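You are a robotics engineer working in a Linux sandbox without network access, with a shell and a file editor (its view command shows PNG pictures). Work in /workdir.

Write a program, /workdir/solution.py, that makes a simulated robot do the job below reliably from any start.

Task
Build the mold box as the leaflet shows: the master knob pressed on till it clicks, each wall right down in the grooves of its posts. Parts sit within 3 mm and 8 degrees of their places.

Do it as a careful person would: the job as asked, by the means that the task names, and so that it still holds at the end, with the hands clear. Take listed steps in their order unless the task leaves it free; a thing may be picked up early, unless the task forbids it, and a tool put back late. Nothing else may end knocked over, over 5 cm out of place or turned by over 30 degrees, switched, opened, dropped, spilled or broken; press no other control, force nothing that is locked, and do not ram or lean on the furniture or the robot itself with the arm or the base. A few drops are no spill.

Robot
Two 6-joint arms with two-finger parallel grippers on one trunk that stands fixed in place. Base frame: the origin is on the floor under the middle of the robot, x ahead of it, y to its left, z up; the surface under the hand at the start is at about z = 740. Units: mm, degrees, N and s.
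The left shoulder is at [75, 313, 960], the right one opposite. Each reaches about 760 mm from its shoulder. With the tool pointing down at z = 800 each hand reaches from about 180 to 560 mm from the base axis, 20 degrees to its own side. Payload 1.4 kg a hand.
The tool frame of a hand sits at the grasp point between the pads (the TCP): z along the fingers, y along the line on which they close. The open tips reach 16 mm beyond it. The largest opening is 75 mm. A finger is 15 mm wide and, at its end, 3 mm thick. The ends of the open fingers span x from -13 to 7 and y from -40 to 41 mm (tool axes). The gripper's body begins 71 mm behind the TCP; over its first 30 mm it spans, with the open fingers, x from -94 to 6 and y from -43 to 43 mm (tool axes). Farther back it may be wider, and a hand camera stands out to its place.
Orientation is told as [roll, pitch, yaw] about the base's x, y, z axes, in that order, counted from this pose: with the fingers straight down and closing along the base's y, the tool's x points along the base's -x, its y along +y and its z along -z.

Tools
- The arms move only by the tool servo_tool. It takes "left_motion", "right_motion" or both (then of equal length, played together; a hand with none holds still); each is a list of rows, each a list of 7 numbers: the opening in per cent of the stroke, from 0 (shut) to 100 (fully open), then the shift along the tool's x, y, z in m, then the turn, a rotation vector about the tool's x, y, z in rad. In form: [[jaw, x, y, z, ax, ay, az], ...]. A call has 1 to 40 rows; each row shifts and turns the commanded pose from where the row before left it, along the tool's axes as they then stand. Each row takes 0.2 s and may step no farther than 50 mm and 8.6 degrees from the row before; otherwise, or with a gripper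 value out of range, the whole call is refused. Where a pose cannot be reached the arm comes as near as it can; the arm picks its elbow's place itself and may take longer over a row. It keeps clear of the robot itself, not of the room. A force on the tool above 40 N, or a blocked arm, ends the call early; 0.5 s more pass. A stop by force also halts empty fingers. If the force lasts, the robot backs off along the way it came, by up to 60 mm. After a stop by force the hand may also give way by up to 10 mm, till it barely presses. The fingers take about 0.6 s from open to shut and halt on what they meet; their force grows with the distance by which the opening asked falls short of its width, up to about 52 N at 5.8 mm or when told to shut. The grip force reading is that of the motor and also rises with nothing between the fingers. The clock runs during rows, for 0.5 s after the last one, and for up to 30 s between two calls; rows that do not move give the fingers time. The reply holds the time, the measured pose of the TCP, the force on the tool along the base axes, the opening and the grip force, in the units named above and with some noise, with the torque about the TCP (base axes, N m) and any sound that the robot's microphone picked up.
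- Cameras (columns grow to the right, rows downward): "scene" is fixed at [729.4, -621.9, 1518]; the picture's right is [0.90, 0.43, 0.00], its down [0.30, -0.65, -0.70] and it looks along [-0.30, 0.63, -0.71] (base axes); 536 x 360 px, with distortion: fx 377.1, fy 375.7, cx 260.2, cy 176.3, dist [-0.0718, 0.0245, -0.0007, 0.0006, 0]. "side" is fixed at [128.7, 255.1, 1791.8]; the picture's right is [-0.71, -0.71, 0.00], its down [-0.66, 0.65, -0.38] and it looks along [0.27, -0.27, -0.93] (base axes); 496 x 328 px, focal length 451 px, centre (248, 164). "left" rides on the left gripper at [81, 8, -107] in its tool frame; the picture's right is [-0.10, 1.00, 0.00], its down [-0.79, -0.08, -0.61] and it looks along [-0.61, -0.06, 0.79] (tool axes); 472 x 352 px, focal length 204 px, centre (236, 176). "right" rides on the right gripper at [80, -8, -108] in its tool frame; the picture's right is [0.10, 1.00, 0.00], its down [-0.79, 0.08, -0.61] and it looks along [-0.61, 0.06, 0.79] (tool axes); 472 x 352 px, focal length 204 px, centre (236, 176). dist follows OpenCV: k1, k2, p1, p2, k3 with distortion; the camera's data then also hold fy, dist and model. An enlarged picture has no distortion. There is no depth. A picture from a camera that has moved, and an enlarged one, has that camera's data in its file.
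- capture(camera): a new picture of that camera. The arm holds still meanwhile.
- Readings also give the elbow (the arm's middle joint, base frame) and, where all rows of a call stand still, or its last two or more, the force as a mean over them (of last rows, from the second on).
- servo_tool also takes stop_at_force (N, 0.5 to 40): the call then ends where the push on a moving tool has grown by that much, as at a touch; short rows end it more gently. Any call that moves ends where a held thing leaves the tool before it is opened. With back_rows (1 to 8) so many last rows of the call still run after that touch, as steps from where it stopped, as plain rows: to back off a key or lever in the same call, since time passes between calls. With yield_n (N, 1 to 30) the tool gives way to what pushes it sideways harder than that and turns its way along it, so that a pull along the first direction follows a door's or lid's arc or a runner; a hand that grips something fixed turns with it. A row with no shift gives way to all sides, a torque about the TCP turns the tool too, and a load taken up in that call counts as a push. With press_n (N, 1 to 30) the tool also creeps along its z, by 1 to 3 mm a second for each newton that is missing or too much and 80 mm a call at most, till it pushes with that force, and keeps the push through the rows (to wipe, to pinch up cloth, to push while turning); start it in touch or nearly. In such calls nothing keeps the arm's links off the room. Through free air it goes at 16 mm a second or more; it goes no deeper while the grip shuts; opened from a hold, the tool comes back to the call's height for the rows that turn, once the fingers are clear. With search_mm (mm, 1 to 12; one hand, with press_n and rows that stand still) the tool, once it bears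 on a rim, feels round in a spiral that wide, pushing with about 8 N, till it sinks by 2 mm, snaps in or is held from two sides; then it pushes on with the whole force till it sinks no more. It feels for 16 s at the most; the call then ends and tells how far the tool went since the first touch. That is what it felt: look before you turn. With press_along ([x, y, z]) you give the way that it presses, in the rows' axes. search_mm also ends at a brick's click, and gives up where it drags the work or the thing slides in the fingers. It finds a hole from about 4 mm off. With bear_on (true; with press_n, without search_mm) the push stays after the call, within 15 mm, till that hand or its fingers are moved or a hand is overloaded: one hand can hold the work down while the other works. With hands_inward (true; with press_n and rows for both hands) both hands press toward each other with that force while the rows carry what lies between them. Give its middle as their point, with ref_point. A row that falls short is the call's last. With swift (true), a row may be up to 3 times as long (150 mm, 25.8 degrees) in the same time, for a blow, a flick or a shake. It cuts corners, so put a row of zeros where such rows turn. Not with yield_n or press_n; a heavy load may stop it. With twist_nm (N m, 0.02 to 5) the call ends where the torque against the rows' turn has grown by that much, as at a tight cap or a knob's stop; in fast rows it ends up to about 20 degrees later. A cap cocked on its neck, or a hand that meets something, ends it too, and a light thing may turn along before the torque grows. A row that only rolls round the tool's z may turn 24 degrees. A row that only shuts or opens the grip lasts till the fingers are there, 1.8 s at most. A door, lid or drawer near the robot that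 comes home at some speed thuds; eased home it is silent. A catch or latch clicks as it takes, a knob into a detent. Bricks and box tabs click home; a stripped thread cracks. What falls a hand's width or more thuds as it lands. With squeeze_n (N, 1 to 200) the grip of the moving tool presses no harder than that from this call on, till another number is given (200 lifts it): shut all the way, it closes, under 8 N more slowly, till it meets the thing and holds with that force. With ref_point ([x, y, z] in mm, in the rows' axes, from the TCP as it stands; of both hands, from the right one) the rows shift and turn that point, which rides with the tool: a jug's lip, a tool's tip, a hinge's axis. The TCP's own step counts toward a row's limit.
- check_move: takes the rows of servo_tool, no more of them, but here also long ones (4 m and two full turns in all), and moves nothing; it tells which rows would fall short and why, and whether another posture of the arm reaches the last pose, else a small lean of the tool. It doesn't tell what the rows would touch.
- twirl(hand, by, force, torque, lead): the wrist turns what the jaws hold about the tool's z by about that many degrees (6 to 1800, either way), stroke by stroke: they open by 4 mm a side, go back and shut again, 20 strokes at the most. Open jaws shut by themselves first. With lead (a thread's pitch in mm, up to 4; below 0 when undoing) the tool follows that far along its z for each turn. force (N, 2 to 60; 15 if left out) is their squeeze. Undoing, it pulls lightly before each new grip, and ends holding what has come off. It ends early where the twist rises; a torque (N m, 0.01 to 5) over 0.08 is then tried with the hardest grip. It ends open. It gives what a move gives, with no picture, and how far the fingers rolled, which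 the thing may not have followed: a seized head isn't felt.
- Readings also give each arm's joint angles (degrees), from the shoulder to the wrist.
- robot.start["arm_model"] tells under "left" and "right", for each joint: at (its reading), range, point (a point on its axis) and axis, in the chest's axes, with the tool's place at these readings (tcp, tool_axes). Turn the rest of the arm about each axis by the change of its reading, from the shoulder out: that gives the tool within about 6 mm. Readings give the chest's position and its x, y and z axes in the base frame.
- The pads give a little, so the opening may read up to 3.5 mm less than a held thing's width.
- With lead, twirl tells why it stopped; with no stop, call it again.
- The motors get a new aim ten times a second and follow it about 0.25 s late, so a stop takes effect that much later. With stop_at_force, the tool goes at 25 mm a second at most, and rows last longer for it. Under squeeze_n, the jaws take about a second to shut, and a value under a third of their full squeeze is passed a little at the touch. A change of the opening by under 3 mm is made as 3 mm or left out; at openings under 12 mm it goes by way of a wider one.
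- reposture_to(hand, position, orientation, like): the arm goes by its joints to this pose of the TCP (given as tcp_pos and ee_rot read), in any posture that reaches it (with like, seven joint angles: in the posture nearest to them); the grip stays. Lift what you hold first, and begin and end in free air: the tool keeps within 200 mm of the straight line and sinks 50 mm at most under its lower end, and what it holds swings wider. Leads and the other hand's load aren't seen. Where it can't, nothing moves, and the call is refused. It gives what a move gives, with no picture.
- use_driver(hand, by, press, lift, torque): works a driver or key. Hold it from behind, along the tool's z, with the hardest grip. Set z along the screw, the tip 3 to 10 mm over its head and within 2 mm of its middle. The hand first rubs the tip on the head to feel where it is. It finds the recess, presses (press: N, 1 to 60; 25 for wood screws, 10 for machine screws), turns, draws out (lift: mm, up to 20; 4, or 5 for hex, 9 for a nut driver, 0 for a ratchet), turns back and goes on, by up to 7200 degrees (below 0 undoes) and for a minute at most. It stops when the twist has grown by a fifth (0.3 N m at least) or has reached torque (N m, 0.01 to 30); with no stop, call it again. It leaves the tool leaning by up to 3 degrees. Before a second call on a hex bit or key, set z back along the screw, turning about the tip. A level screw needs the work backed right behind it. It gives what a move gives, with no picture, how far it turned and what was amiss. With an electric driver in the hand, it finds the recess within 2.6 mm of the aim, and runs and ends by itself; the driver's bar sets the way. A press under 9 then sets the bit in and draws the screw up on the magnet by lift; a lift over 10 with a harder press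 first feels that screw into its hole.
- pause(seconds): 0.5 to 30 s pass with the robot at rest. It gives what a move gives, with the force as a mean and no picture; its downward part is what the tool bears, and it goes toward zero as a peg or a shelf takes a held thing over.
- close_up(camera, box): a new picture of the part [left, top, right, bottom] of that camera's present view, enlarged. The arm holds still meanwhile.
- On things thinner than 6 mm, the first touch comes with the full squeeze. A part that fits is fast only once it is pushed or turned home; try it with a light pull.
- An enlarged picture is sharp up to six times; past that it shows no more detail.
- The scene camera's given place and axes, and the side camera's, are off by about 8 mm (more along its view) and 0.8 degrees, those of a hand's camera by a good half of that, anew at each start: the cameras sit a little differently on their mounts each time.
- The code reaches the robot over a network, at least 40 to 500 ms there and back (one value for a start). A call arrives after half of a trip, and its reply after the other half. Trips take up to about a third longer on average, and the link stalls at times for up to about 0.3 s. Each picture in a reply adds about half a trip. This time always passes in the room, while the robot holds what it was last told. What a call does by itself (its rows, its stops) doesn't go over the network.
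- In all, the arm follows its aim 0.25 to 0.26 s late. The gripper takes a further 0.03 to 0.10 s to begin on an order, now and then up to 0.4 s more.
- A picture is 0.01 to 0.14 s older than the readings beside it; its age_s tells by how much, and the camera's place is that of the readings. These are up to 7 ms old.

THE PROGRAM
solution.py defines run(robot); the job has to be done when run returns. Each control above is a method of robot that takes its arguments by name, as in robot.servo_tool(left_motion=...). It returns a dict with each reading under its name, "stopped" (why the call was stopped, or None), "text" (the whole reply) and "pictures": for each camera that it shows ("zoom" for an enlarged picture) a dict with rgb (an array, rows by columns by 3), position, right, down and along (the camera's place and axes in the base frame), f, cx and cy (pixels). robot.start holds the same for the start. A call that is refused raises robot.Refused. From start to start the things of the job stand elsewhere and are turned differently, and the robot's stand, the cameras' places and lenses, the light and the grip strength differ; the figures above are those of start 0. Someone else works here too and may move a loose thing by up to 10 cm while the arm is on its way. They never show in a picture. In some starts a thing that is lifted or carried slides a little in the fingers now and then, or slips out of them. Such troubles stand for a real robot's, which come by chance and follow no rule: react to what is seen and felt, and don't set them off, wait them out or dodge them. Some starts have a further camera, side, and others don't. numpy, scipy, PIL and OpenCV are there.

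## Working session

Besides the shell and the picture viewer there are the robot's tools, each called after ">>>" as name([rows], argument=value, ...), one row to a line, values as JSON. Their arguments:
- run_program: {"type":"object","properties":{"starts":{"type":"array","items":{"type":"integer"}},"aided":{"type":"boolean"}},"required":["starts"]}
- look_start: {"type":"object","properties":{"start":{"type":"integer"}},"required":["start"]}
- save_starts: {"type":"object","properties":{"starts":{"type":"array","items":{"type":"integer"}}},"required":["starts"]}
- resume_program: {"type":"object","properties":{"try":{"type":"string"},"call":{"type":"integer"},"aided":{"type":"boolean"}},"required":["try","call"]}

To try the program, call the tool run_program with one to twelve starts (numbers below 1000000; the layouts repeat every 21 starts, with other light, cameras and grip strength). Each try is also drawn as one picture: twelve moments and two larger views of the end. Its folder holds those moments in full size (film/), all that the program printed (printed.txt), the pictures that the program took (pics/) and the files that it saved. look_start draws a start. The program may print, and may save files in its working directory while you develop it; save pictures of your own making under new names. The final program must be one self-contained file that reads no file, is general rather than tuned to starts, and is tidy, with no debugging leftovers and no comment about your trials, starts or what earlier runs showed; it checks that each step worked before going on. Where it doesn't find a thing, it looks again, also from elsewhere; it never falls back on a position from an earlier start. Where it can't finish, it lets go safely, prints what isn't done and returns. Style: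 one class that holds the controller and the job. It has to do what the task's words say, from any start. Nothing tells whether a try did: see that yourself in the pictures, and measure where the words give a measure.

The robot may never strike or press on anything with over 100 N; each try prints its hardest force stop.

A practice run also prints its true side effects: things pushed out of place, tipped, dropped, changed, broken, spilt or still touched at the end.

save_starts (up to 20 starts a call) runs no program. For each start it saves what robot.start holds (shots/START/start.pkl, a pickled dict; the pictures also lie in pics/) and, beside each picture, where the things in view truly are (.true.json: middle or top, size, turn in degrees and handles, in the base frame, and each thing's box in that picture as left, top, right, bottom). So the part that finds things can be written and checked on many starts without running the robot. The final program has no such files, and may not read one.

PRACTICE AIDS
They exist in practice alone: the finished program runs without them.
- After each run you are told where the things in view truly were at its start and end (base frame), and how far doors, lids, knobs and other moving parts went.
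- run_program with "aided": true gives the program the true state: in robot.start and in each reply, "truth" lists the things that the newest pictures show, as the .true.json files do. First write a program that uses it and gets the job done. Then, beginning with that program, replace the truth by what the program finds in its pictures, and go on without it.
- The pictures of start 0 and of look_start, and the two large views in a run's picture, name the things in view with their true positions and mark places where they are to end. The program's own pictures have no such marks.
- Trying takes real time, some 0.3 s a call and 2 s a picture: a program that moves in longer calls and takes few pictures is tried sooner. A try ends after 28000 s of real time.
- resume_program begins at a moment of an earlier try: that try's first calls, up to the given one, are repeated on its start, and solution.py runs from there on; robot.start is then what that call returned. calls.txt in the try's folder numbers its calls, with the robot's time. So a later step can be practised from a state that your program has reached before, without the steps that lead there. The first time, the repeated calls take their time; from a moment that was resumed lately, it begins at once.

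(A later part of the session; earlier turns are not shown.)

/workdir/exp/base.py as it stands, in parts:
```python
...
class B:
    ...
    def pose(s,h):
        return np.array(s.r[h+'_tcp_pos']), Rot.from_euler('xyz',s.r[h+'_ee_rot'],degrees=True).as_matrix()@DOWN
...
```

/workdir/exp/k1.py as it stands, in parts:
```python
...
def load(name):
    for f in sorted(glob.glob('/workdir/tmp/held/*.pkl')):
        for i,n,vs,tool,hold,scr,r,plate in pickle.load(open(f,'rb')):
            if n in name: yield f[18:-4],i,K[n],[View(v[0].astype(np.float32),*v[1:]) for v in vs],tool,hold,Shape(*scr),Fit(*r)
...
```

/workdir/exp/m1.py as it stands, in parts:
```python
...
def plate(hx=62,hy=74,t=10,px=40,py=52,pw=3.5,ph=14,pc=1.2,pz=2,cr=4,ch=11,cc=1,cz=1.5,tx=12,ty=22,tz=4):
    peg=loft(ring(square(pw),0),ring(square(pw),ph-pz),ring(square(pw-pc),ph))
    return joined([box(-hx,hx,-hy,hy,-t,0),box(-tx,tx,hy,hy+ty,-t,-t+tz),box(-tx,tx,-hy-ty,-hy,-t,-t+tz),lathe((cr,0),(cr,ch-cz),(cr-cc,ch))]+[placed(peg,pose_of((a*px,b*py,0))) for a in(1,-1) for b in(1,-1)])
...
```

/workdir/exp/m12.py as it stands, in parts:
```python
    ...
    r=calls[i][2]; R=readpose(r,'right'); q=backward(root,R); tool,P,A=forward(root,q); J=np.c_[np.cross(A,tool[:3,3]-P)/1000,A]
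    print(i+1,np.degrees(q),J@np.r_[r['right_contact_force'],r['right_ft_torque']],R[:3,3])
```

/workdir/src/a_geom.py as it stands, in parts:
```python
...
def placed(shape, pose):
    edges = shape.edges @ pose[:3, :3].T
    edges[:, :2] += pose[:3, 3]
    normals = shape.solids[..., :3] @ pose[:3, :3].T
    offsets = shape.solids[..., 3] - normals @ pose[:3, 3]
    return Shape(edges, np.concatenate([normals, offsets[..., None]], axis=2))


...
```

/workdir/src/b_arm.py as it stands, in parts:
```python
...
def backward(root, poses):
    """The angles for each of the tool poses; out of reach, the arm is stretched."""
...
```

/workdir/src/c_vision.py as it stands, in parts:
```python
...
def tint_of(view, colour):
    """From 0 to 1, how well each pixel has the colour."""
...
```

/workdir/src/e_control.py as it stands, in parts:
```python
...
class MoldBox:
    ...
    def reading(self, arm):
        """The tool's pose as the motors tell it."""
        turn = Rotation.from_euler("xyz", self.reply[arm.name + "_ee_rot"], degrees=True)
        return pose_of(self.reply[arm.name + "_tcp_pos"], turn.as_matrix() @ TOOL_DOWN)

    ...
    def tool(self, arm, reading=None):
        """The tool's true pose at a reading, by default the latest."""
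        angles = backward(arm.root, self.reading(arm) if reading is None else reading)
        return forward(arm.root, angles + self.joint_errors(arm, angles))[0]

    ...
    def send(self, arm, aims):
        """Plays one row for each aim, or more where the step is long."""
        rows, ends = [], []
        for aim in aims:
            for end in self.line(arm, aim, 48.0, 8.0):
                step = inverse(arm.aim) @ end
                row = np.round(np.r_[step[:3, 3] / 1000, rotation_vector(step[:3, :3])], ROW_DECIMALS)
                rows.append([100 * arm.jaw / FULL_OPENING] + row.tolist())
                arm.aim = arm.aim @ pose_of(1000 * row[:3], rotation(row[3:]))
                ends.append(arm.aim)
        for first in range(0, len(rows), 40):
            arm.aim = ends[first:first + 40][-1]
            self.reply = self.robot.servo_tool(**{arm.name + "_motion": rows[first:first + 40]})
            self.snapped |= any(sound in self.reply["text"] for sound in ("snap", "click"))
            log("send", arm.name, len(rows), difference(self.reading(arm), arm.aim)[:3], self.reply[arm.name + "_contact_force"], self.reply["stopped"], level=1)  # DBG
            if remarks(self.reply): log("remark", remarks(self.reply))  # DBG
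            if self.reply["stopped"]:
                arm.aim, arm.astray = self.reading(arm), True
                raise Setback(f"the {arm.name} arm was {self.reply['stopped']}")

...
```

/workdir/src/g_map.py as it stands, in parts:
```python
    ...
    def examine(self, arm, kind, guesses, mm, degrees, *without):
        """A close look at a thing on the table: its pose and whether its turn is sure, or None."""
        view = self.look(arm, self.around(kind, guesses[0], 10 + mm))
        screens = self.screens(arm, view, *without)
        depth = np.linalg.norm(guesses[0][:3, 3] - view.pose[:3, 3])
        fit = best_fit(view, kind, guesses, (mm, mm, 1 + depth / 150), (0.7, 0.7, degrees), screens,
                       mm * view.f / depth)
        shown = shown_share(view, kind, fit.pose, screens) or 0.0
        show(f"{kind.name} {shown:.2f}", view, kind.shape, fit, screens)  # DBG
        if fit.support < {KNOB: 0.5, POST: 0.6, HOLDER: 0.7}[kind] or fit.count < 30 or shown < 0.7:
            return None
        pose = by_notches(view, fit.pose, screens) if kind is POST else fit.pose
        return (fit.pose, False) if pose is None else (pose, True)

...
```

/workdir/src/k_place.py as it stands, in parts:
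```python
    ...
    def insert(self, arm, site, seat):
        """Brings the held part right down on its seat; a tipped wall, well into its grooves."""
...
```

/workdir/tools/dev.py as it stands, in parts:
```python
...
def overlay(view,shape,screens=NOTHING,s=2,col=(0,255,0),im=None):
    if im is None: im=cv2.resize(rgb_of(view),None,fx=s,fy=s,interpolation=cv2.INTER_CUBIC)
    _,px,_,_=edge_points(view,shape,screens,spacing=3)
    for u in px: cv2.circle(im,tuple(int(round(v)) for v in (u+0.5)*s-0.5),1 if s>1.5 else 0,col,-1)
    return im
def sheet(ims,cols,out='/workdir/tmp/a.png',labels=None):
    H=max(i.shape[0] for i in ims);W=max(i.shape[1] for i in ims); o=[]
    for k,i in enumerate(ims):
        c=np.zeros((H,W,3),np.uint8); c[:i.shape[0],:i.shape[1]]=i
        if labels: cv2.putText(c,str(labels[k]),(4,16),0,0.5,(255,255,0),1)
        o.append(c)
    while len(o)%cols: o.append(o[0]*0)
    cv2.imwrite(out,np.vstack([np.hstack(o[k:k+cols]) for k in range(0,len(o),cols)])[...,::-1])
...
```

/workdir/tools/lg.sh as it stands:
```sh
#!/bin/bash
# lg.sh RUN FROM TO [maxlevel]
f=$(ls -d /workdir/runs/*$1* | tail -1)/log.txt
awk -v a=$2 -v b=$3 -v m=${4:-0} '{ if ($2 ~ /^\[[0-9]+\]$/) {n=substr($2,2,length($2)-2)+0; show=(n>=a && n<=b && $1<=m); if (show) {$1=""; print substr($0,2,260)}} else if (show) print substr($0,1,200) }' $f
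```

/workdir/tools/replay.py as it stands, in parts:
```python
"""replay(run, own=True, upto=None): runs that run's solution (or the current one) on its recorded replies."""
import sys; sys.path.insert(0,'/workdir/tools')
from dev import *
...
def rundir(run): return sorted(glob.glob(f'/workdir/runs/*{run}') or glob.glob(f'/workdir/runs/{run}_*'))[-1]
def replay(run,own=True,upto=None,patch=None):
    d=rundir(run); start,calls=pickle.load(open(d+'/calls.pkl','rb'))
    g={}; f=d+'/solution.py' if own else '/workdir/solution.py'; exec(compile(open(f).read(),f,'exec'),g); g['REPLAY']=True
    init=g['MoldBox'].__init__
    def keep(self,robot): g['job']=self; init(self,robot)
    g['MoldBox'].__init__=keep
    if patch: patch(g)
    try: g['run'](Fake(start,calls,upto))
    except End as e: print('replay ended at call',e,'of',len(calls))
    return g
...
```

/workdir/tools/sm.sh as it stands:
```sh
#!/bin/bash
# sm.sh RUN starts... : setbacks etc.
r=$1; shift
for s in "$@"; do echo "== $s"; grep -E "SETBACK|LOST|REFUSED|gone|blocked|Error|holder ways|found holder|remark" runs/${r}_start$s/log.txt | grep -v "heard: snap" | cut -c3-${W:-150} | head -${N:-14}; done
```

>>> run_program(starts=[47,48,50,54,55,57,58,60,61])

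```text
start 47: the program ran to its end; ended at 708 s after 399 calls; force stops 0; side effects: none; picture: runs/028_start47/film.png
truly, at the start (base frame, mm): corner post middle [423.0, -43.0, 765.0], turned -31.0 degrees; corner post middle [615.0, -154.0, 765.0], turned 42.0 degrees; corner post middle [538.0, -174.0, 765.0], turned -105.0 degrees; corner post middle [526.0, -253.0, 765.0], turned -58.0 degrees; long mold wall middle [378.0, 243.0, 769.0], turned -117.0 degrees; short mold wall middle [417.0, 223.0, 769.0], turned -117.0 degrees; long mold wall middle [457.0, 203.0, 769.0], turned -117.0 degrees; short mold wall middle [496.0, 183.0, 769.0], turned -117.0 degrees; master knob middle [677.0, -100.0, 755.0], turned 162.0 degrees; wall holder middle [437.0, 213.0, 748.0], turned -117.0 degrees
truly, at the end (base frame, mm): corner post middle [479.0, 52.0, 777.0], turned -89.0 degrees; corner post middle [479.0, -52.0, 777.0], turned 0.0 degrees; corner post middle [559.0, 52.0, 777.0], turned 180.0 degrees; corner post middle [559.0, -52.0, 777.0], turned 90.0 degrees; long mold wall middle [559.0, 1.0, 777.0], turned 90.0 degrees; short mold wall middle [519.0, -52.0, 777.0], turned 180.0 degrees; long mold wall middle [479.0, 1.0, 777.0], turned 90.0 degrees; short mold wall middle [519.0, 52.0, 777.0], turned -180.0 degrees; master knob middle [519.0, 0.0, 767.0], turned 153.0 degrees; wall holder middle [435.0, 214.0, 748.0], turned -117.0 degrees
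setbacks []
The mold box is built.

start 48: the program ran to its end; ended at 787 s after 409 calls; force stops 0; side effects: none; picture: runs/028_start48/film.png
truly, at the start (base frame, mm): corner post middle [625.0, -100.0, 765.0], turned -57.0 degrees; corner post middle [494.0, -180.0, 765.0], turned -39.0 degrees; corner post middle [396.0, -274.0, 765.0], turned 88.0 degrees; corner post middle [535.0, -291.0, 765.0], turned -44.0 degrees; long mold wall middle [426.0, 347.0, 769.0], turned -77.0 degrees; short mold wall middle [469.0, 357.0, 769.0], turned -77.0 degrees; long mold wall middle [512.0, 367.0, 769.0], turned -77.0 degrees; short mold wall middle [555.0, 377.0, 769.0], turned -77.0 degrees; master knob middle [513.0, -60.0, 755.0], turned 108.0 degrees; wall holder middle [491.0, 362.0, 748.0], turned -77.0 degrees
truly, at the end (base frame, mm): corner post middle [479.0, 48.0, 777.0], turned 0.0 degrees; corner post middle [479.0, 152.0, 777.0], turned -90.0 degrees; corner post middle [559.0, 48.0, 777.0], turned 88.0 degrees; corner post middle [559.0, 152.0, 777.0], turned 178.0 degrees; long mold wall middle [479.0, 100.0, 777.0], turned -90.0 degrees; short mold wall middle [519.0, 48.0, 777.0], turned 0.0 degrees; long mold wall middle [559.0, 100.0, 777.0], turned -90.0 degrees; short mold wall middle [519.0, 152.0, 777.0], turned 0.0 degrees; master knob middle [519.0, 100.0, 767.0], turned 63.0 degrees; wall holder middle [487.0, 362.0, 748.0], turned -76.0 degrees
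setbacks []
The mold box is built.

start 50: the program ran to its end; ended at 597 s after 366 calls; force stops 0; side effects: none; picture: runs/028_start50/film.png
truly, at the start (base frame, mm): corner post middle [361.0, -93.0, 765.0], turned 61.0 degrees; corner post middle [519.0, -148.0, 765.0], turned 131.0 degrees; corner post middle [662.0, -129.0, 765.0], turned 125.0 degrees; corner post middle [460.0, -333.0, 765.0], turned 156.0 degrees; long mold wall middle [422.0, 372.0, 769.0], turned -107.0 degrees; short mold wall middle [464.0, 359.0, 769.0], turned -107.0 degrees; long mold wall middle [506.0, 346.0, 769.0], turned -107.0 degrees; short mold wall middle [548.0, 334.0, 769.0], turned -107.0 degrees; master knob middle [580.0, -136.0, 755.0], turned -41.0 degrees; wall holder middle [485.0, 353.0, 748.0], turned -107.0 degrees
truly, at the end (base frame, mm): corner post middle [479.0, 48.0, 777.0], turned 3.0 degrees; corner post middle [559.0, 152.0, 777.0], turned -180.0 degrees; corner post middle [559.0, 48.0, 777.0], turned 88.0 degrees; corner post middle [479.0, 152.0, 777.0], turned -88.0 degrees; long mold wall middle [559.0, 101.0, 777.0], turned 90.0 degrees; short mold wall middle [519.0, 49.0, 777.0], turned 180.0 degrees; long mold wall middle [479.0, 101.0, 777.0], turned 90.0 degrees; short mold wall middle [520.0, 152.0, 777.0], turned -180.0 degrees; master knob middle [519.0, 100.0, 767.0], turned -14.0 degrees; wall holder middle [483.0, 353.0, 748.0], turned -106.0 degrees
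setbacks []
The mold box is built.

start 54: the program ran to its end; ended at 812 s after 429 calls; force stops 0; side effects: none; picture: runs/028_start54/film.png
truly, at the start (base frame, mm): corner post middle [338.0, -67.0, 765.0], turned 95.0 degrees; corner post middle [554.0, -114.0, 765.0], turned -156.0 degrees; corner post middle [548.0, -322.0, 765.0], turned -179.0 degrees; corner post middle [456.0, -365.0, 765.0], turned 33.0 degrees; long mold wall middle [420.0, 212.0, 769.0], turned -65.0 degrees; short mold wall middle [460.0, 231.0, 769.0], turned -65.0 degrees; long mold wall middle [500.0, 249.0, 769.0], turned -65.0 degrees; short mold wall middle [540.0, 267.0, 769.0], turned -65.0 degrees; master knob middle [569.0, -60.0, 755.0], turned -81.0 degrees; wall holder middle [480.0, 240.0, 748.0], turned -65.0 degrees
truly, at the end (base frame, mm): corner post middle [559.0, 102.0, 777.0], turned 180.0 degrees; corner post middle [479.0, 102.0, 777.0], turned -90.0 degrees; corner post middle [479.0, -2.0, 777.0], turned 3.0 degrees; corner post middle [559.0, -2.0, 777.0], turned 90.0 degrees; long mold wall middle [479.0, 50.0, 777.0], turned -90.0 degrees; short mold wall middle [519.0, 102.0, 777.0], turned 0.0 degrees; long mold wall middle [559.0, 50.0, 777.0], turned -90.0 degrees; short mold wall middle [519.0, -2.0, 777.0], turned 0.0 degrees; master knob middle [519.0, 50.0, 767.0], turned -73.0 degrees; wall holder middle [480.0, 240.0, 748.0], turned -65.0 degrees
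setbacks []
The mold box is built.

start 55: the program ran to its end; ended at 634 s after 345 calls; force stops 0; side effects: mb wall3 is still touched; picture: runs/028_start55/film.png
truly, at the start (base frame, mm): corner post middle [377.0, -230.0, 765.0], turned 110.0 degrees; corner post middle [627.0, -224.0, 765.0], turned 0.0 degrees; corner post middle [465.0, -398.0, 765.0], turned -92.0 degrees; corner post middle [583.0, -510.0, 765.0], turned 95.0 degrees; long mold wall middle [472.0, 114.0, 769.0], turned -92.0 degrees; short mold wall middle [516.0, 113.0, 769.0], turned -92.0 degrees; long mold wall middle [560.0, 111.0, 769.0], turned -92.0 degrees; short mold wall middle [604.0, 110.0, 769.0], turned -92.0 degrees; master knob middle [498.0, -280.0, 755.0], turned 166.0 degrees; wall holder middle [538.0, 112.0, 748.0], turned -92.0 degrees
truly, at the end (base frame, mm): corner post middle [559.0, -48.0, 777.0], turned -180.0 degrees; corner post middle [479.0, -152.0, 777.0], turned -3.0 degrees; corner post middle [479.0, -48.0, 777.0], turned -90.0 degrees; corner post middle [559.0, -152.0, 777.0], turned 89.0 degrees; long mold wall middle [559.0, -100.0, 777.0], turned -90.0 degrees; short mold wall middle [519.0, -48.0, 777.0], turned 0.0 degrees; long mold wall middle [479.0, -100.0, 777.0], turned -89.0 degrees; short mold wall middle [320.0, -183.0, 835.0], turned -1.0 degrees; master knob middle [519.0, -100.0, 767.0], turned -180.0 degrees; wall holder middle [537.0, 112.0, 748.0], turned -91.0 degrees
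setbacks [8, 8, 8, 8, 8, 8]
the left hand met something
the left hand met something
the left hand met something
Not done: a short wall is not in its place.

start 57: the program ran to its end; ended at 618 s after 388 calls; force stops 0; side effects: none; picture: runs/028_start57/film.png
truly, at the start (base frame, mm): corner post middle [477.0, -108.0, 765.0], turned -155.0 degrees; corner post middle [421.0, -110.0, 765.0], turned -139.0 degrees; corner post middle [629.0, -193.0, 765.0], turned 13.0 degrees; corner post middle [489.0, -217.0, 765.0], turned 164.0 degrees; long mold wall middle [431.0, 210.0, 769.0], turned -84.0 degrees; short mold wall middle [475.0, 214.0, 769.0], turned -84.0 degrees; long mold wall middle [519.0, 219.0, 769.0], turned -84.0 degrees; short mold wall middle [562.0, 224.0, 769.0], turned -84.0 degrees; master knob middle [548.0, -121.0, 755.0], turned 166.0 degrees; wall holder middle [497.0, 217.0, 748.0], turned -84.0 degrees
truly, at the end (base frame, mm): corner post middle [479.0, 102.0, 777.0], turned -90.0 degrees; corner post middle [559.0, 102.0, 777.0], turned 180.0 degrees; corner post middle [479.0, -2.0, 777.0], turned 1.0 degrees; corner post middle [559.0, -2.0, 777.0], turned 87.0 degrees; long mold wall middle [479.0, 50.0, 777.0], turned -90.0 degrees; short mold wall middle [519.0, -1.0, 777.0], turned 1.0 degrees; long mold wall middle [559.0, 50.0, 777.0], turned -90.0 degrees; short mold wall middle [519.0, 102.0, 777.0], turned 0.0 degrees; master knob middle [519.0, 50.0, 767.0], turned -87.0 degrees; wall holder middle [495.0, 217.0, 748.0], turned -83.0 degrees
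setbacks []
The mold box is built.

start 58: the program ran to its end; ended at 181 s after 85 calls; force stops 0; side effects: none; picture: runs/028_start58/film.png
truly, at the start (base frame, mm): corner post middle [392.0, 96.0, 765.0], turned 3.0 degrees; corner post middle [541.0, -134.0, 765.0], turned 33.0 degrees; corner post middle [423.0, -257.0, 765.0], turned 14.0 degrees; corner post middle [419.0, -334.0, 765.0], turned -139.0 degrees; long mold wall middle [389.0, 317.0, 769.0], turned -57.0 degrees; short mold wall middle [426.0, 341.0, 769.0], turned -57.0 degrees; long mold wall middle [463.0, 365.0, 769.0], turned -57.0 degrees; short mold wall middle [499.0, 389.0, 769.0], turned -57.0 degrees; master knob middle [657.0, -34.0, 755.0], turned 164.0 degrees; wall holder middle [444.0, 353.0, 748.0], turned -57.0 degrees
truly, at the end (base frame, mm): corner post middle [392.0, 96.0, 765.0], turned 3.0 degrees; corner post middle [541.0, -134.0, 765.0], turned 33.0 degrees; corner post middle [423.0, -257.0, 765.0], turned 14.0 degrees; corner post middle [419.0, -334.0, 765.0], turned -139.0 degrees; long mold wall middle [389.0, 317.0, 769.0], turned -57.0 degrees; short mold wall middle [426.0, 341.0, 769.0], turned -57.0 degrees; long mold wall middle [463.0, 365.0, 769.0], turned -57.0 degrees; short mold wall middle [499.0, 389.0, 769.0], turned -57.0 degrees; master knob middle [657.0, -34.0, 755.0], turned 164.0 degrees; wall holder middle [444.0, 353.0, 748.0], turned -57.0 degrees
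setbacks [0, 0, 0, 0, 0, 0]
Not done: a knob is not in its place; a post is not in its place; a post is not in its place; a post is not in its place; a post is not in its place; a long wall is not in its place; a long wall is not in its place; a short wall is not in its place; a short wall is not in its place.

start 60: the program ran to its end; ended at 629 s after 382 calls; force stops 0; side effects: none; picture: runs/028_start60/film.png
truly, at the start (base frame, mm): corner post middle [441.0, -9.0, 765.0], turned 151.0 degrees; corner post middle [501.0, -121.0, 765.0], turned -65.0 degrees; corner post middle [498.0, -231.0, 765.0], turned -167.0 degrees; corner post middle [673.0, -318.0, 765.0], turned -97.0 degrees; long mold wall middle [422.0, 231.0, 769.0], turned -95.0 degrees; short mold wall middle [466.0, 227.0, 769.0], turned -95.0 degrees; long mold wall middle [510.0, 223.0, 769.0], turned -95.0 degrees; short mold wall middle [554.0, 219.0, 769.0], turned -95.0 degrees; master knob middle [595.0, -104.0, 755.0], turned 72.0 degrees; wall holder middle [488.0, 225.0, 748.0], turned -95.0 degrees
truly, at the end (base frame, mm): corner post middle [609.0, 102.0, 777.0], turned 178.0 degrees; corner post middle [529.0, -2.0, 777.0], turned -1.0 degrees; corner post middle [609.0, -2.0, 777.0], turned 90.0 degrees; corner post middle [529.0, 102.0, 777.0], turned -90.0 degrees; long mold wall middle [529.0, 50.0, 777.0], turned -90.0 degrees; short mold wall middle [569.0, -2.0, 777.0], turned 0.0 degrees; long mold wall middle [609.0, 50.0, 777.0], turned -90.0 degrees; short mold wall middle [570.0, 102.0, 777.0], turned 0.0 degrees; master knob middle [569.0, 50.0, 767.0], turned 154.0 degrees; wall holder middle [483.0, 226.0, 748.0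], turned -95.0 degrees
setbacks []
The mold box is built.

start 61: the program ran to its end; ended at 789 s after 451 calls; force stops 0; side effects: none; picture: runs/028_start61/film.png
truly, at the start (base frame, mm): corner post middle [395.0, 54.0, 765.0], turned -170.0 degrees; corner post middle [485.0, -167.0, 765.0], turned 148.0 degrees; corner post middle [703.0, -136.0, 765.0], turned -77.0 degrees; corner post middle [758.0, -108.0, 765.0], turned -160.0 degrees; long mold wall middle [381.0, 371.0, 769.0], turned -124.0 degrees; short mold wall middle [417.0, 347.0, 769.0], turned -124.0 degrees; long mold wall middle [454.0, 322.0, 769.0], turned -124.0 degrees; short mold wall middle [491.0, 298.0, 769.0], turned -124.0 degrees; master knob middle [531.0, -38.0, 755.0], turned -93.0 degrees; wall holder middle [436.0, 334.0, 748.0], turned -124.0 degrees
truly, at the end (base frame, mm): corner post middle [559.0, 152.0, 777.0], turned 178.0 degrees; corner post middle [559.0, 48.0, 777.0], turned 89.0 degrees; corner post middle [479.0, 48.0, 777.0], turned 2.0 degrees; corner post middle [479.0, 152.0, 777.0], turned -90.0 degrees; long mold wall middle [559.0, 101.0, 777.0], turned 90.0 degrees; short mold wall middle [519.0, 152.0, 777.0], turned -180.0 degrees; long mold wall middle [479.0, 101.0, 777.0], turned 90.0 degrees; short mold wall middle [519.0, 49.0, 777.0], turned -180.0 degrees; master knob middle [519.0, 100.0, 767.0], turned -118.0 degrees; wall holder middle [433.0, 336.0, 748.0], turned -123.0 degrees
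setbacks [0, 4]
The mold box is built.
```

```bash
cd /workdir && tools/sm.sh 028 47 48 50 54 55 57 58 60 61; echo; tools/lg.sh 028_start58 55 90 | cut -c1-150; echo; tools/lg.sh 028_start55 318 345 1 | cut -c1-170
```

```text
== 47
[42] found holder [433.27 209.06 740.4 ] 63.12 0.91
[43] holder ways [(32, [0.59, 0.68, 0.52, 0.72]), (98, [0.99, 0.97, 0.81, 0.66])]
== 48
[49] found holder [483.99 368.35 741.5 ] 103.66 0.9
[50] holder ways [(27, [0.36, 0.38, 0.32, 0.85]), (64, [0.95, 0.57, 0.61, 0.62])]
== 50
[42] found holder [488.64 348.79 741.25] 72.95 0.87
[43] holder ways [(48, [0.51, 0.79, 0.62, 0.78]), (100, [0.72, 0.8, 0.95, 0.97])]
== 54
[56] found holder [483.42 234.6  739.37] 113.91 0.88
[57] holder ways [(42, [0.39, 0.65, 0.51, 0.85]), (110, [0.99, 0.74, 0.79, 0.65])]
== 55
[39] found holder [544.41 109.89 739.67] 88.16 0.82
[40] holder ways [(0, [0.29, 0.31, 0.34, 0.44]), (65, [0.86, 0.74, 0.67, 0.74])]
[337] SETBACK there is no free way for the left hand
[338] SETBACK there is no free way for the left hand
[338] SETBACK there is no free way for the left hand
[338] SETBACK there is no free way for the left hand
[338] SETBACK there is no free way for the left hand
[338] SETBACK there is no free way for the left hand
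[340] remark ["left hand out of reach, approached as far as the arm can: row 1 (row 1: the arm would meet the robot's body; short by 5.0 mm and 1.0 
[342] remark ["left hand out of reach, approached as far as the arm can: row 3 (row 3: the arm would meet the robot's body; short by 8.0 mm and 0.0 
[343] remark ["left hand out of reach, approached as far as the arm can: row 1 (row 1: the arm would meet the robot's body; short by 13.0 mm and 2.0
[344] remark ["left hand out of reach, approached as far as the arm can: row 1 (row 1: the arm would meet the robot's body; short by 23.0 mm and 0.0
[345] remark ["left hand out of reach, approached as far as the arm can: row 1 (row 1: the arm would meet the robot's body; short by 12.0 mm and 2.0
== 57
[51] found holder [495.22 224.45 739.42] 96.75 0.88
[52] holder ways [(27, [0.36, 0.38, 0.34, 0.88]), (66, [0.96, 0.62, 0.63, 0.67])]
== 58
[44] found holder [444.34 365.92 740.53] 125.08 0.89
[45] holder ways [(21, [0.3, 0.41, 0.54, 0.71]), (60, [0.78, 0.74, 0.57, 0.67])]
[49] SETBACK the knob cannot be taken as planned
[52] gone knob [678.8  -10.69 740.  ] 0.0
[52] SETBACK the knob is gone
[60] gone knob [668.05 -14.02 740.  ] 0.21052632
[61] SETBACK the knob is gone
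[70] SETBACK the knob cannot be taken as planned
[73] gone knob [681.7   -9.63 740.  ] 0.0
[74] SETBACK the knob is gone
[83] SETBACK the knob cannot be taken as planned
== 60
[45] found holder [483.2  231.76 740.29] 85.93 0.84
[46] holder ways [(18, [0.35, 0.37, 0.3, 0.72]), (50, [0.82, 0.57, 0.55, 0.66])]
== 61
[78] found holder [416.77 337.46 739.57] 56.99 0.94
[79] holder ways [(35, [0.34, 0.36, 0.65, 0.84]), (78, [0.98, 0.92, 0.59, 0.61])]
[81] gone knob [517.44 -36.87 740.  ] 0.0
[82] SETBACK the knob is gone
[243] SETBACK the right hand does not see the plate
[261] blocked [-4.28  1.48 11.25]

[57] found knob [668.05 -14.02 742.51] 13.79 0.7
[57] plan knob 6.75 right 17
[60] gone knob [668.05 -14.02 740. ] 0.21052632
[61] SETBACK the knob is gone
[62] checkpoint 62
[66] found knob [667.9 -13.9 741.74] 13.62 0.67
[66] plan knob 8.75 right 17
[70] part knob 10 [13.81 4.27 -1.82 0. 0. 0. ]
[70] SETBACK the knob cannot be taken as planned
[71] checkpoint 71
[71] plan knob 9.54 right 18
[73] gone knob [681.7 -9.63 740. ] 0.0
[74] SETBACK the knob is gone
[75] checkpoint 75
[79] found knob [667.26 -13.85 741.91] 13.52 0.69
[79] plan knob 10.49 right 17
[83] part knob 10 [11.82 2.93 -4.9 0. 0. 0. ]
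[83] SETBACK the knob cannot be taken as planned
[85] cpu 22.36

[318] send left 5 [-1.38 -1.49 3.18] [0.6, -0.1, 0.5] None
[318] bear [-0. -0. -1.] [0 0 0] [ 0.81 -0.72 1.92] [0.6, -0.1, 0.5]
[319] send left 17 [-2.07 -1.55 -1.32] [-11.3, 9.7, 0.6] None
[319] bear [0. 0. 1.92] [ 0. -0. -0.] [-0.07 -0.66 0.39] [-11.3, 9.7, 0.6]
[320] site right [-0.99 0.58 0.79 -0.1 -0.31 0.13] 0.72 1070
[321] site left [ 0.97 2.94 -1.27 -0.18 0.77 0.34] 0.79 599
[321] both [-0.34 -0.71 -0.38 0.75 0.29 -0.42] [-0.36 0.21 0.08] 0.93 68 2
[321] over [ 0.79 -0.75 1.2 -0.98 -0.17 0.01]
[322] send left 2 [-1.05 -0.94 1.25] [-3.2, 2.5, 0.3] None
[323] send left 3 [-1.35 -1.34 1.45] [1.0, -1.1, 0.3] None
[324] send left 6 [-2.25 0.42 -6.16] [-2.6, 4.0, -1.6] None
[324] rise [-0.15 1.16 50.68 0.01 0.01 0.2 ]
[324] checkpoint 324
[325] site right [-0.94 -0.11 1.13 -0.19 -0.29 0.08] 0.75 1019
[326] site left [ 1.3 2.91 -0.18 -0.32 0.5 0.42] 0.82 791
[326] stands short wall [ 0.44 -0.05 0.35 0.54 -0.13 -0. ] 0.94 178 2
[326] checkpoint 326
[326] plan short wall 14.75 left 87
[327] send right 21 [ 1.99 0.35 -1.09] [2.3, -1.3, 1.1] None
[328] send left 22 [0.49 0.37 4.48] [-0.2, -1.1, 0.5] None
[330] part short wall 10 [ 0.54 0.45 -0.76 0. 0. 0.4 ]
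[331] send left 7 [-0.54 -1.16 2.91] [-4.6, -0.3, 0.2] None
[331] come [-1. 1.51 -2.28 0.14 0.2 -0.03] [ 0.2 0.22 0.55 -0.5 0.27 0.3 ]
[332] send left 7 [-1.2 -0.8 2.42] [-4.4, -0.1, 0.4] None
[332] come [-1.44 1.01 -1.52 -0.03 0.45 0.14] [ 0.13 0.18 0.39 -0.56 0.23 0.48]
[333] send left 8 [ 0.71 -1.85 5.96] [10.4, -1.2, -0.1] None
[333] come [ 0.93 -0.4 2.45 -0.24 -0.14 0.14] [ 0.09 0.2 0.25 -0.55 0.26 0.44]
[334] part short wall 3 [-1.02 -0.81 -0.51 0. 0. -0.13]
[335] send left 7 [ 0.22 -1.57 4.73] [1.9, -0.4, 1.2] None
[335] come [ 0.06 -0. 0.32 0.07 -0.15 0.09] [ 0.09 0.29 0.24 -0.46 0.32 0.34]
[336] send left 3 [ 0.42 -1.57 4.73] [2.0, 0.1, -0.2] None
[336] grip 2.9 52.2 [ 0.26 -0. 0.32]
[337] send left 6 [-1.81 -0.46 -5.69] [-12.1, -0.9, -1.2] None
[337] rise [-0.17 0.79 50.59 0.04 0.18 -0.15]
[337] checkpoint 337
[337] goal short wall [ 523.38 -153.94 751.8 ] 0.0
[337] SETBACK there is no free way for the left hand
[338] send left 6 [ -3.59 -0.59 -11.31] [-4.1, -0.5, -2.2] None
[338] rise [-5.09 0.35 44.64 0.07 1.06 0.25]
[338] checkpoint 338
[338] goal short wall [ 523.38 -153.94 751.8 ] 0.0
[338] SETBACK there is no free way for the left hand
[338] checkpoint 338
[338] goal short wall [ 523.38 -153.94 751.8 ] 0.0
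[338] SETBACK there is no free way for the left hand
[338] checkpoint 338
[338] goal short wall [ 523.38 -153.94 751.8 ] 0.0
[338] SETBACK there is no free way for the left hand
[338] checkpoint 338
[338] goal short wall [ 523.38 -153.94 751.8 ] 0.0
[338] SETBACK there is no free way for the left hand
[338] checkpoint 338
[338] goal short wall [ 523.38 -153.94 751.8 ] 0.0
[338] SETBACK there is no free way for the left hand
[339] send left 30 [-0.35 -1.4 2.97] [1.0, -0.5, 0.2] None
[340] send left 7 [-4.8 -2.87 19.94] [-0.2, 7.0, 1.5] None
[340] remark ["left hand out of reach, approached as far as the arm can: row 1 (row 1: the arm would meet the robot's body; short by 5.0 mm and 1.0 degrees)"]
[340] come [-2.9 -0.81 15.49 0.43 0.62 -0.46] [ 0.2 0.45 0.21 -0.5 0.27 0.3 ]
[341] send left 6 [-4.25 -2.7 9.3 ] [-1.5, 8.0, -1.9] None
[341] rise [ 1.05 -1.35 66.73 0.6 0.17 -0.17]
[342] send left 5 [-2.87 -3.74 47.97] [1.3, -8.5, 0.1] None
[342] remark ["left hand out of reach, approached as far as the arm can: row 3 (row 3: the arm would meet the robot's body; short by 8.0 mm and 0.0 degrees)"]
[343] send left 7 [-5.76 -6.31 70.72] [-0.1, -0.3, 0.3] None
[343] remark ["left hand out of reach, approached as far as the arm can: row 1 (row 1: the arm would meet the robot's body; short by 13.0 mm and 2.0 degrees)"]
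[343] come [-3.98 -4.02 65.96 0.29 0.54 -1.1 ] [ 0.2 0.45 0.21 -0.5 0.27 0.3 ]
[344] send left 4 [-3.84 -4.4 47.33] [0.1, -0.1, 0.4] None
[344] remark ["left hand out of reach, approached as far as the arm can: row 1 (row 1: the arm would meet the robot's body; short by 23.0 mm and 0.0 degrees)"]
[345] send left 7 [-5.81 -6.27 70.63] [0.5, 0.6, 0.6] None
[345] remark ["left hand out of reach, approached as far as the arm can: row 1 (row 1: the arm would meet the robot's body; short by 12.0 mm and 2.0 degrees)"]
[345] come [-3.98 -4.03 65.84 0.35 0.54 -1.02] [ 0.2 0.45 0.21 -0.5 0.27 0.3 ]
[345] cpu 84.83
```

```bash
cd /workdir && tools/lg.sh 028_start58 0 56 1 | grep -v "send\|notches\|checkpoint" | cut -c1-140; ls runs/028_start58/pics | sed -n '1,200p' | grep png | tail -22 | tr '\n' ' '
```

```text
[6] plate right 0.97 402 miss [ 0. 0. -35.41 -2.43 5.9 0.13] sig [0.44 0.59 0.95 0.21 0.25 0.12]
[8] plate right 0.95 404 miss [-5.11 7.38 6.21 0.43 0.12 0.2 ] sig [0.36 0.28 0.57 0.22 0.27 0.13]
[10] plate right 0.96 469 miss [ 0.1 2.3 -0.6 0.11 0.25 -0.01] sig [0.32 0.2 0.35 0.14 0.19 0.11]
[16] plate left 0.95 373 miss [-15.58 -13.09 -9.51 -0.14 1.13 -1.78] sig [0.43 0.19 0.82 0.38 0.35 0.18]
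[18] plate left 0.95 407 miss [ 0.46 -0.25 -0.83 -0.28 -0.06 0.06] sig [0.43 0.19 0.56 0.26 0.25 0.18]
[20] plate left 0.96 404 miss [ 0.33 -0.89 1.56 -0.16 -0.23 -0.11] sig [0.36 0.15 0.46 0.24 0.22 0.16]
[22] plate left 0.87 458 miss [ 1.25 0.23 -0.06 -0.23 -0.19 0.14] sig [0.42 0.16 0.38 0.17 0.18 0.16]
[24] plate left 0.84 442 miss [-0.37 -0.25 0.41 -0.03 -0.02 -0.1 ] sig [0.23 0.32 0.5 0.21 0.28 0.12]
[28] found knob [667.35 -14.14 742.56] 13.4 0.69
[29] found post [400.4 105.66 737.27] 4.37 0.83
[30] found post [ 441.99 -247.31 739.55] 15.8 0.78
[31] found post [ 442.06 -328.6 736.34] -138.0 0.83
[32] found post [ 557.36 -119.89 737.81] 34.83 0.74
[44] found holder [444.34 365.92 740.53] 125.08 0.89
[45] holder ways [(21, [0.3, 0.41, 0.54, 0.71]), (60, [0.78, 0.74, 0.57, 0.67])]
[45] plan knob 4.49 right 17
[49] part knob 10 [11.46 3.45 -3.98 0. 0. 0. ]
[49] SETBACK the knob cannot be taken as planned
[50] rise [-2.91 -1.39 54.71 0.67 -1.01 -0.17]
[50] plan knob 5.13 right 18
[52] gone knob [678.8 -10.69 740. ] 0.0
[52] SETBACK the knob is gone
[53] rise [-0.82 -1.06 37.73 -0.64 1.09 0.05]
047_zoom.png 049_right.png 053_left.png 054_zoom.png 055_zoom.png 060_right.png 061_zoom.png 065_right.png 070_left.png 071_zoom.png 076_right.png 077_zoom.png 082_left.png 083_zoom.png 087_right.png 088_zoom.png 092_right.png 093_zoom.png 098_left.png 099_zoom.png 103_right.png 104_zoom.png 
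```

View /workdir/runs/028_start55/film.png

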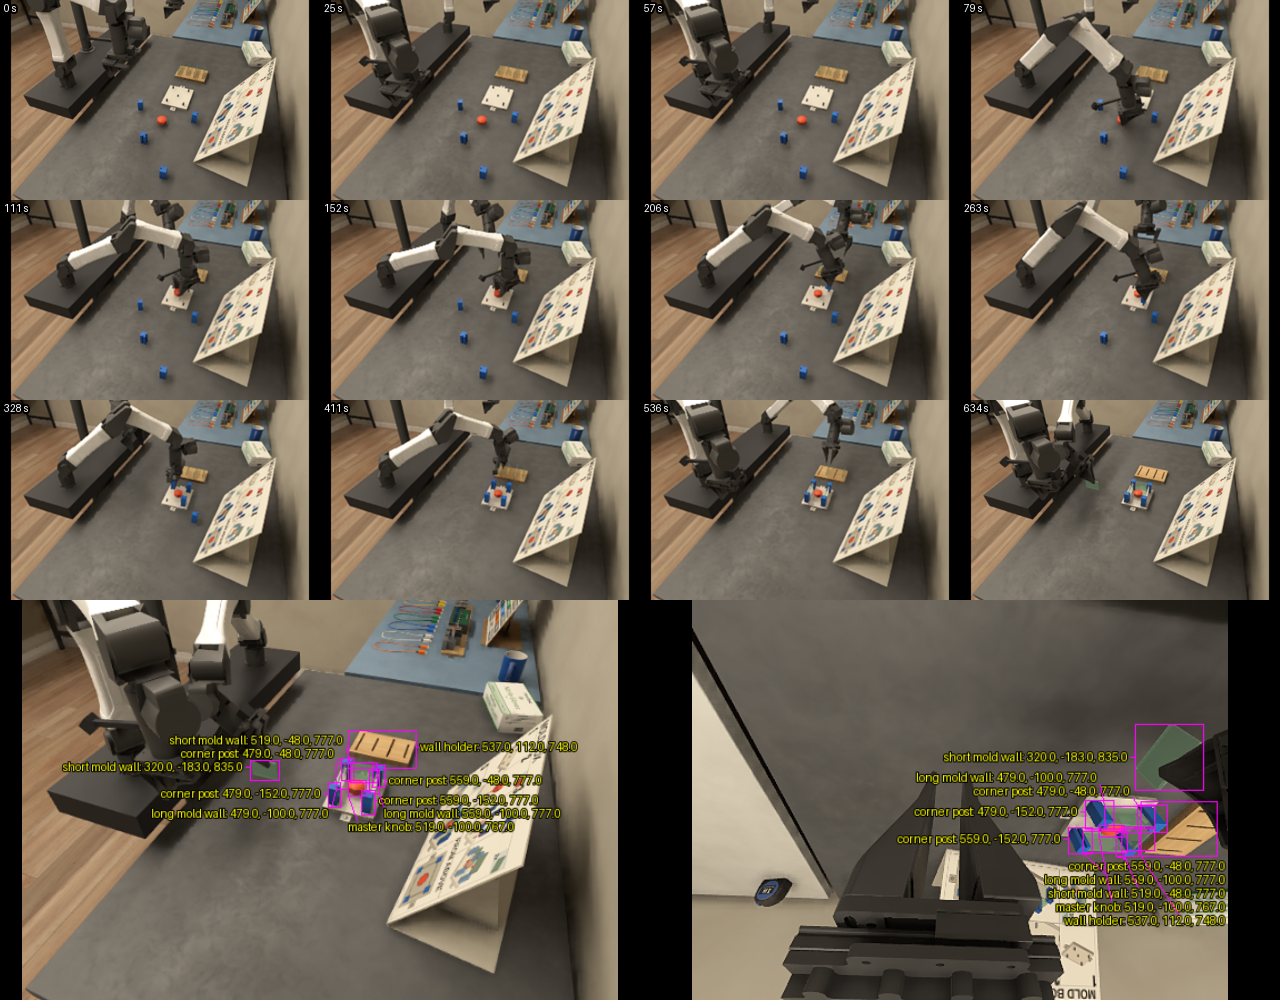

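```bash
cd /workdir && python3 - <<'E'
import sys; sys.path.insert(0,'/workdir/tools')
from replay import *
ims=[]
def patch(g):
    orig=g['shown_share']
    def f(view,kind,pose,screens,slack=0.0):
        r=orig(view,kind,pose,screens,slack)
        if slack and r is not None and r<0.4:
            ims.append(overlay(view,placed(kind.shape,pose),s=1.5)); ims.append(cv2.resize((np.dstack([tint_of(view,kind.colour)]*3)*255).astype(np.uint8),None,fx=1.5,fy=1.5))
        return r
    g['shown_share']=f
replay('028_start58',upto=62,patch=patch); replay('028_start61',upto=82,patch=patch)
sheet(ims[:2]+ims[4:6],2)
E
```

```text
replay ended at call 62 of 85
replay ended at call 82 of 451
```

View /workdir/tmp/a.png

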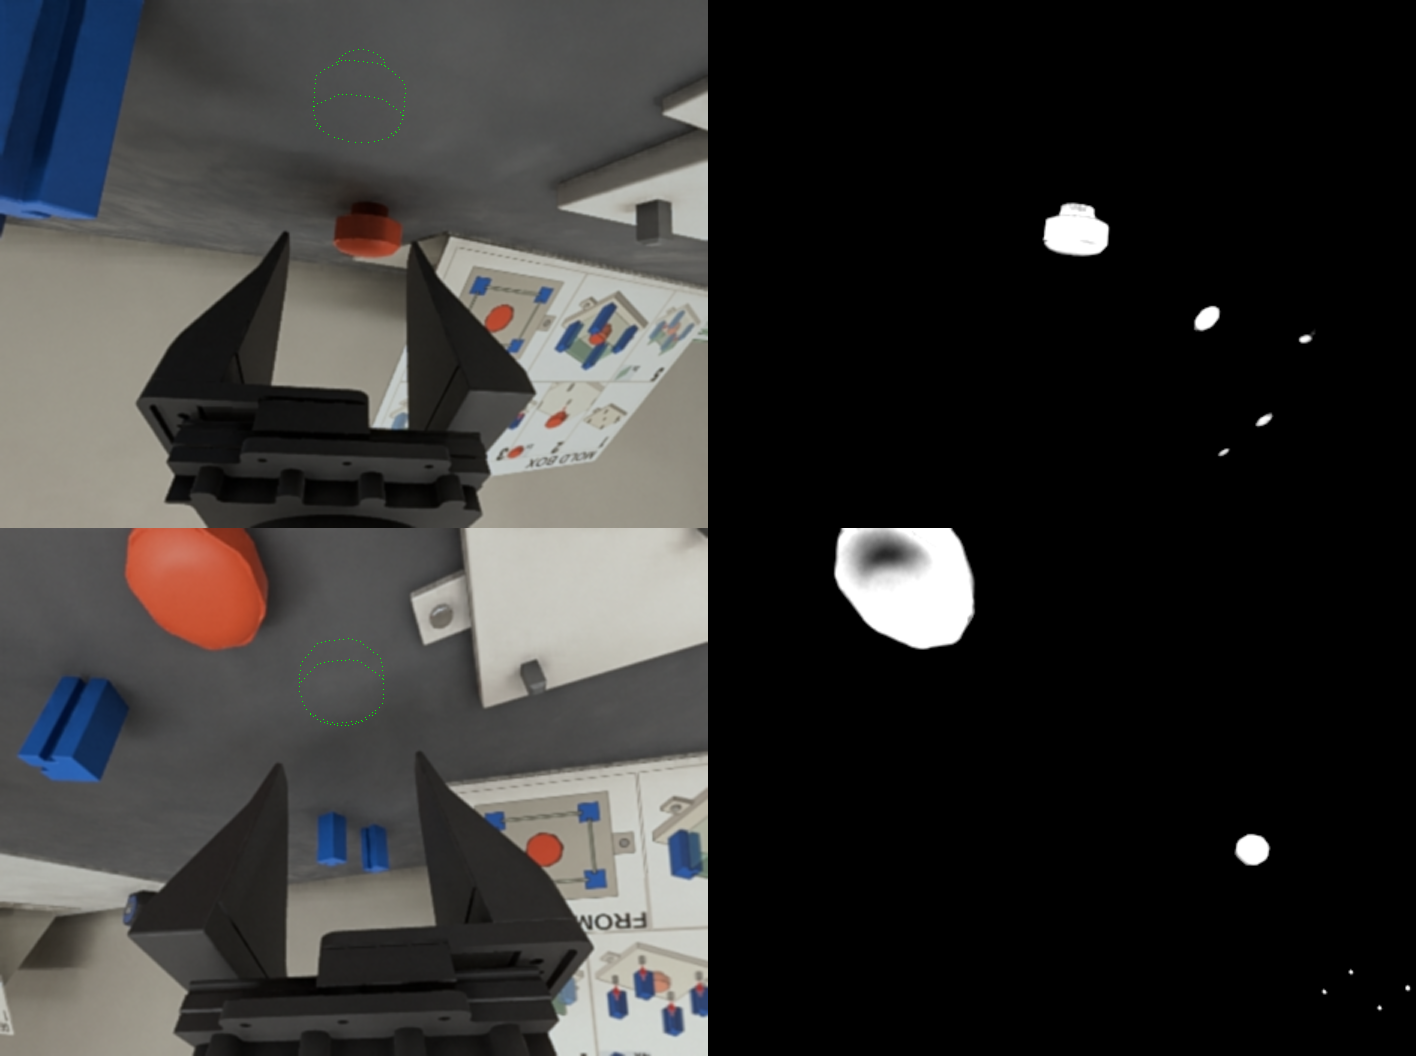

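```bash
cd /workdir && python3 - <<'E'
import sys; sys.path.insert(0,'/workdir/tools')
from replay import *
g=replay('028_start58',upto=53); job=g['job']; arm=job.arms[0]
print('errors',np.degrees(arm.errors[:12]),arm.errors[12:15]); print('left',np.degrees(job.arms[1].errors[:12])); print(job.plate.pose[:3,3])
start,calls=pickle.load(open(rundir('028_start58')+'/calls.pkl','rb'))
for i in (45,46,49,50,58,59,67,71):
    n,kw,r=calls[i]
    if n!='servo_tool': print(i,n); continue
    job.reply=r; R=job.reading(arm)
    print(i,list(kw)[0],len(list(kw.values())[0]),R[:3,3],r['right_joint angles'],np.degrees(backward(arm.root,R)),job.tool(arm)[:3,3],r['right_contact_force'],g['remarks'](r))
E
tools/lg.sh 028_start58 46 52 1 | cut -c1-140
```

```text
replay ended at call 53 of 85
errors [ 1.35 -2.49 -0.7  -4.91  1.13  1.56  0.    0.19  0.22  0.14  0.29 -0.  ] [ 0.18  0.76 -0.56]
left [ 1.7  -0.69 -0.66 -0.18  0.41 -0.14  0.    0.04  0.17  0.28  0.29 -0.  ]
[527.24 114.96 751.8 ]
45 left_motion 12 [ 257.4 -447.9  977.7] [-32.6, 4.5, 0.0, 100.6, 76.9, 88.8, -29.7] [-32.61   4.51  10.66 -13.09   1.23  29.71] [ 279.08 -451.5   979.9 ] [2.4, -1.7, 1.7] []
46 right_motion 28 [661.7 -35.4 832.7] [25.7, 73.9, 0.0, 28.9, 34.3, 100.8, 11.1] [ 25.74  74.19 -61.67 -55.33 -10.83 -11.04] [667.69 -12.47 840.8 ] [-0.4, 0.2, 2.8] []
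49 right_motion 6 [658.6 -36.8 886.7] [25.7, 71.8, 0.0, 21.5, 42.8, 100.8, 11.2] [ 25.74  71.79 -68.59 -47.14 -10.86 -11.26] [664.78 -13.86 895.51] [4.9, 1.4, 0.4] []
50 right_motion 6 [669.5 -33.7 823.6] [25.8, 70.5, 0.0, 40.2, 22.2, 101.5, 10.8] [ 25.79  70.48 -49.78 -67.82 -11.63 -10.87] [674.41 -11.11 832.83] [-13.8, -7.1, 0.9] []
58 right_motion 28 [655.6 -36.  815.5] [25.8, 74.0, 0.0, 31.8, 32.9, 100.5, 10.9] [ 25.83  74.09 -58.4  -56.93 -10.41 -10.87] [661.79 -13.09 823.37] [-0.8, 0.4, 0.4] []
59 capture
67 right_motion 28 [660.4 -33.  832.6] [25.9, 74.7, 0.0, 27.2, 35.5, 100.4, 11.0] [ 25.88  74.69 -62.81 -54.46 -10.43 -11.04] [666.37 -10.04 840.65] [1.7, 2.1, 3.2] []
71 right_motion 6 [671.4 -31.3 822.2] [25.8, 72.5, 0.0, 36.4, 24.3, 101.1, 10.6] [ 25.8   72.45 -53.61 -65.64 -11.12 -10.54] [676.33  -8.62 831.15] [-16.0, -8.6, 0.9] []
[46] send left 12 [1.43 1.11 0.6 ] [1.9, 0.7, 1.4] None
[47] send right 28 [ 8.79 3.61 24.41] [-0.4, 0.2, 2.8] None
[49] part knob 10 [11.46 3.45 -3.98 0. 0. 0. ]
[49] SETBACK the knob cannot be taken as planned
[50] send right 6 [4.36 1.54 8.4 ] [4.9, 1.4, 0.4] None
[50] rise [-2.91 -1.39 54.71 0.67 -1.01 -0.17]
[50] checkpoint 50
[50] plan knob 5.13 right 18
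[51] send right 6 [ 4. 1.69 16.58] [-13.8, -7.1, 0.9] None
[52] gone knob [678.8 -10.69 740. ] 0.0
[52] SETBACK the knob is gone
```

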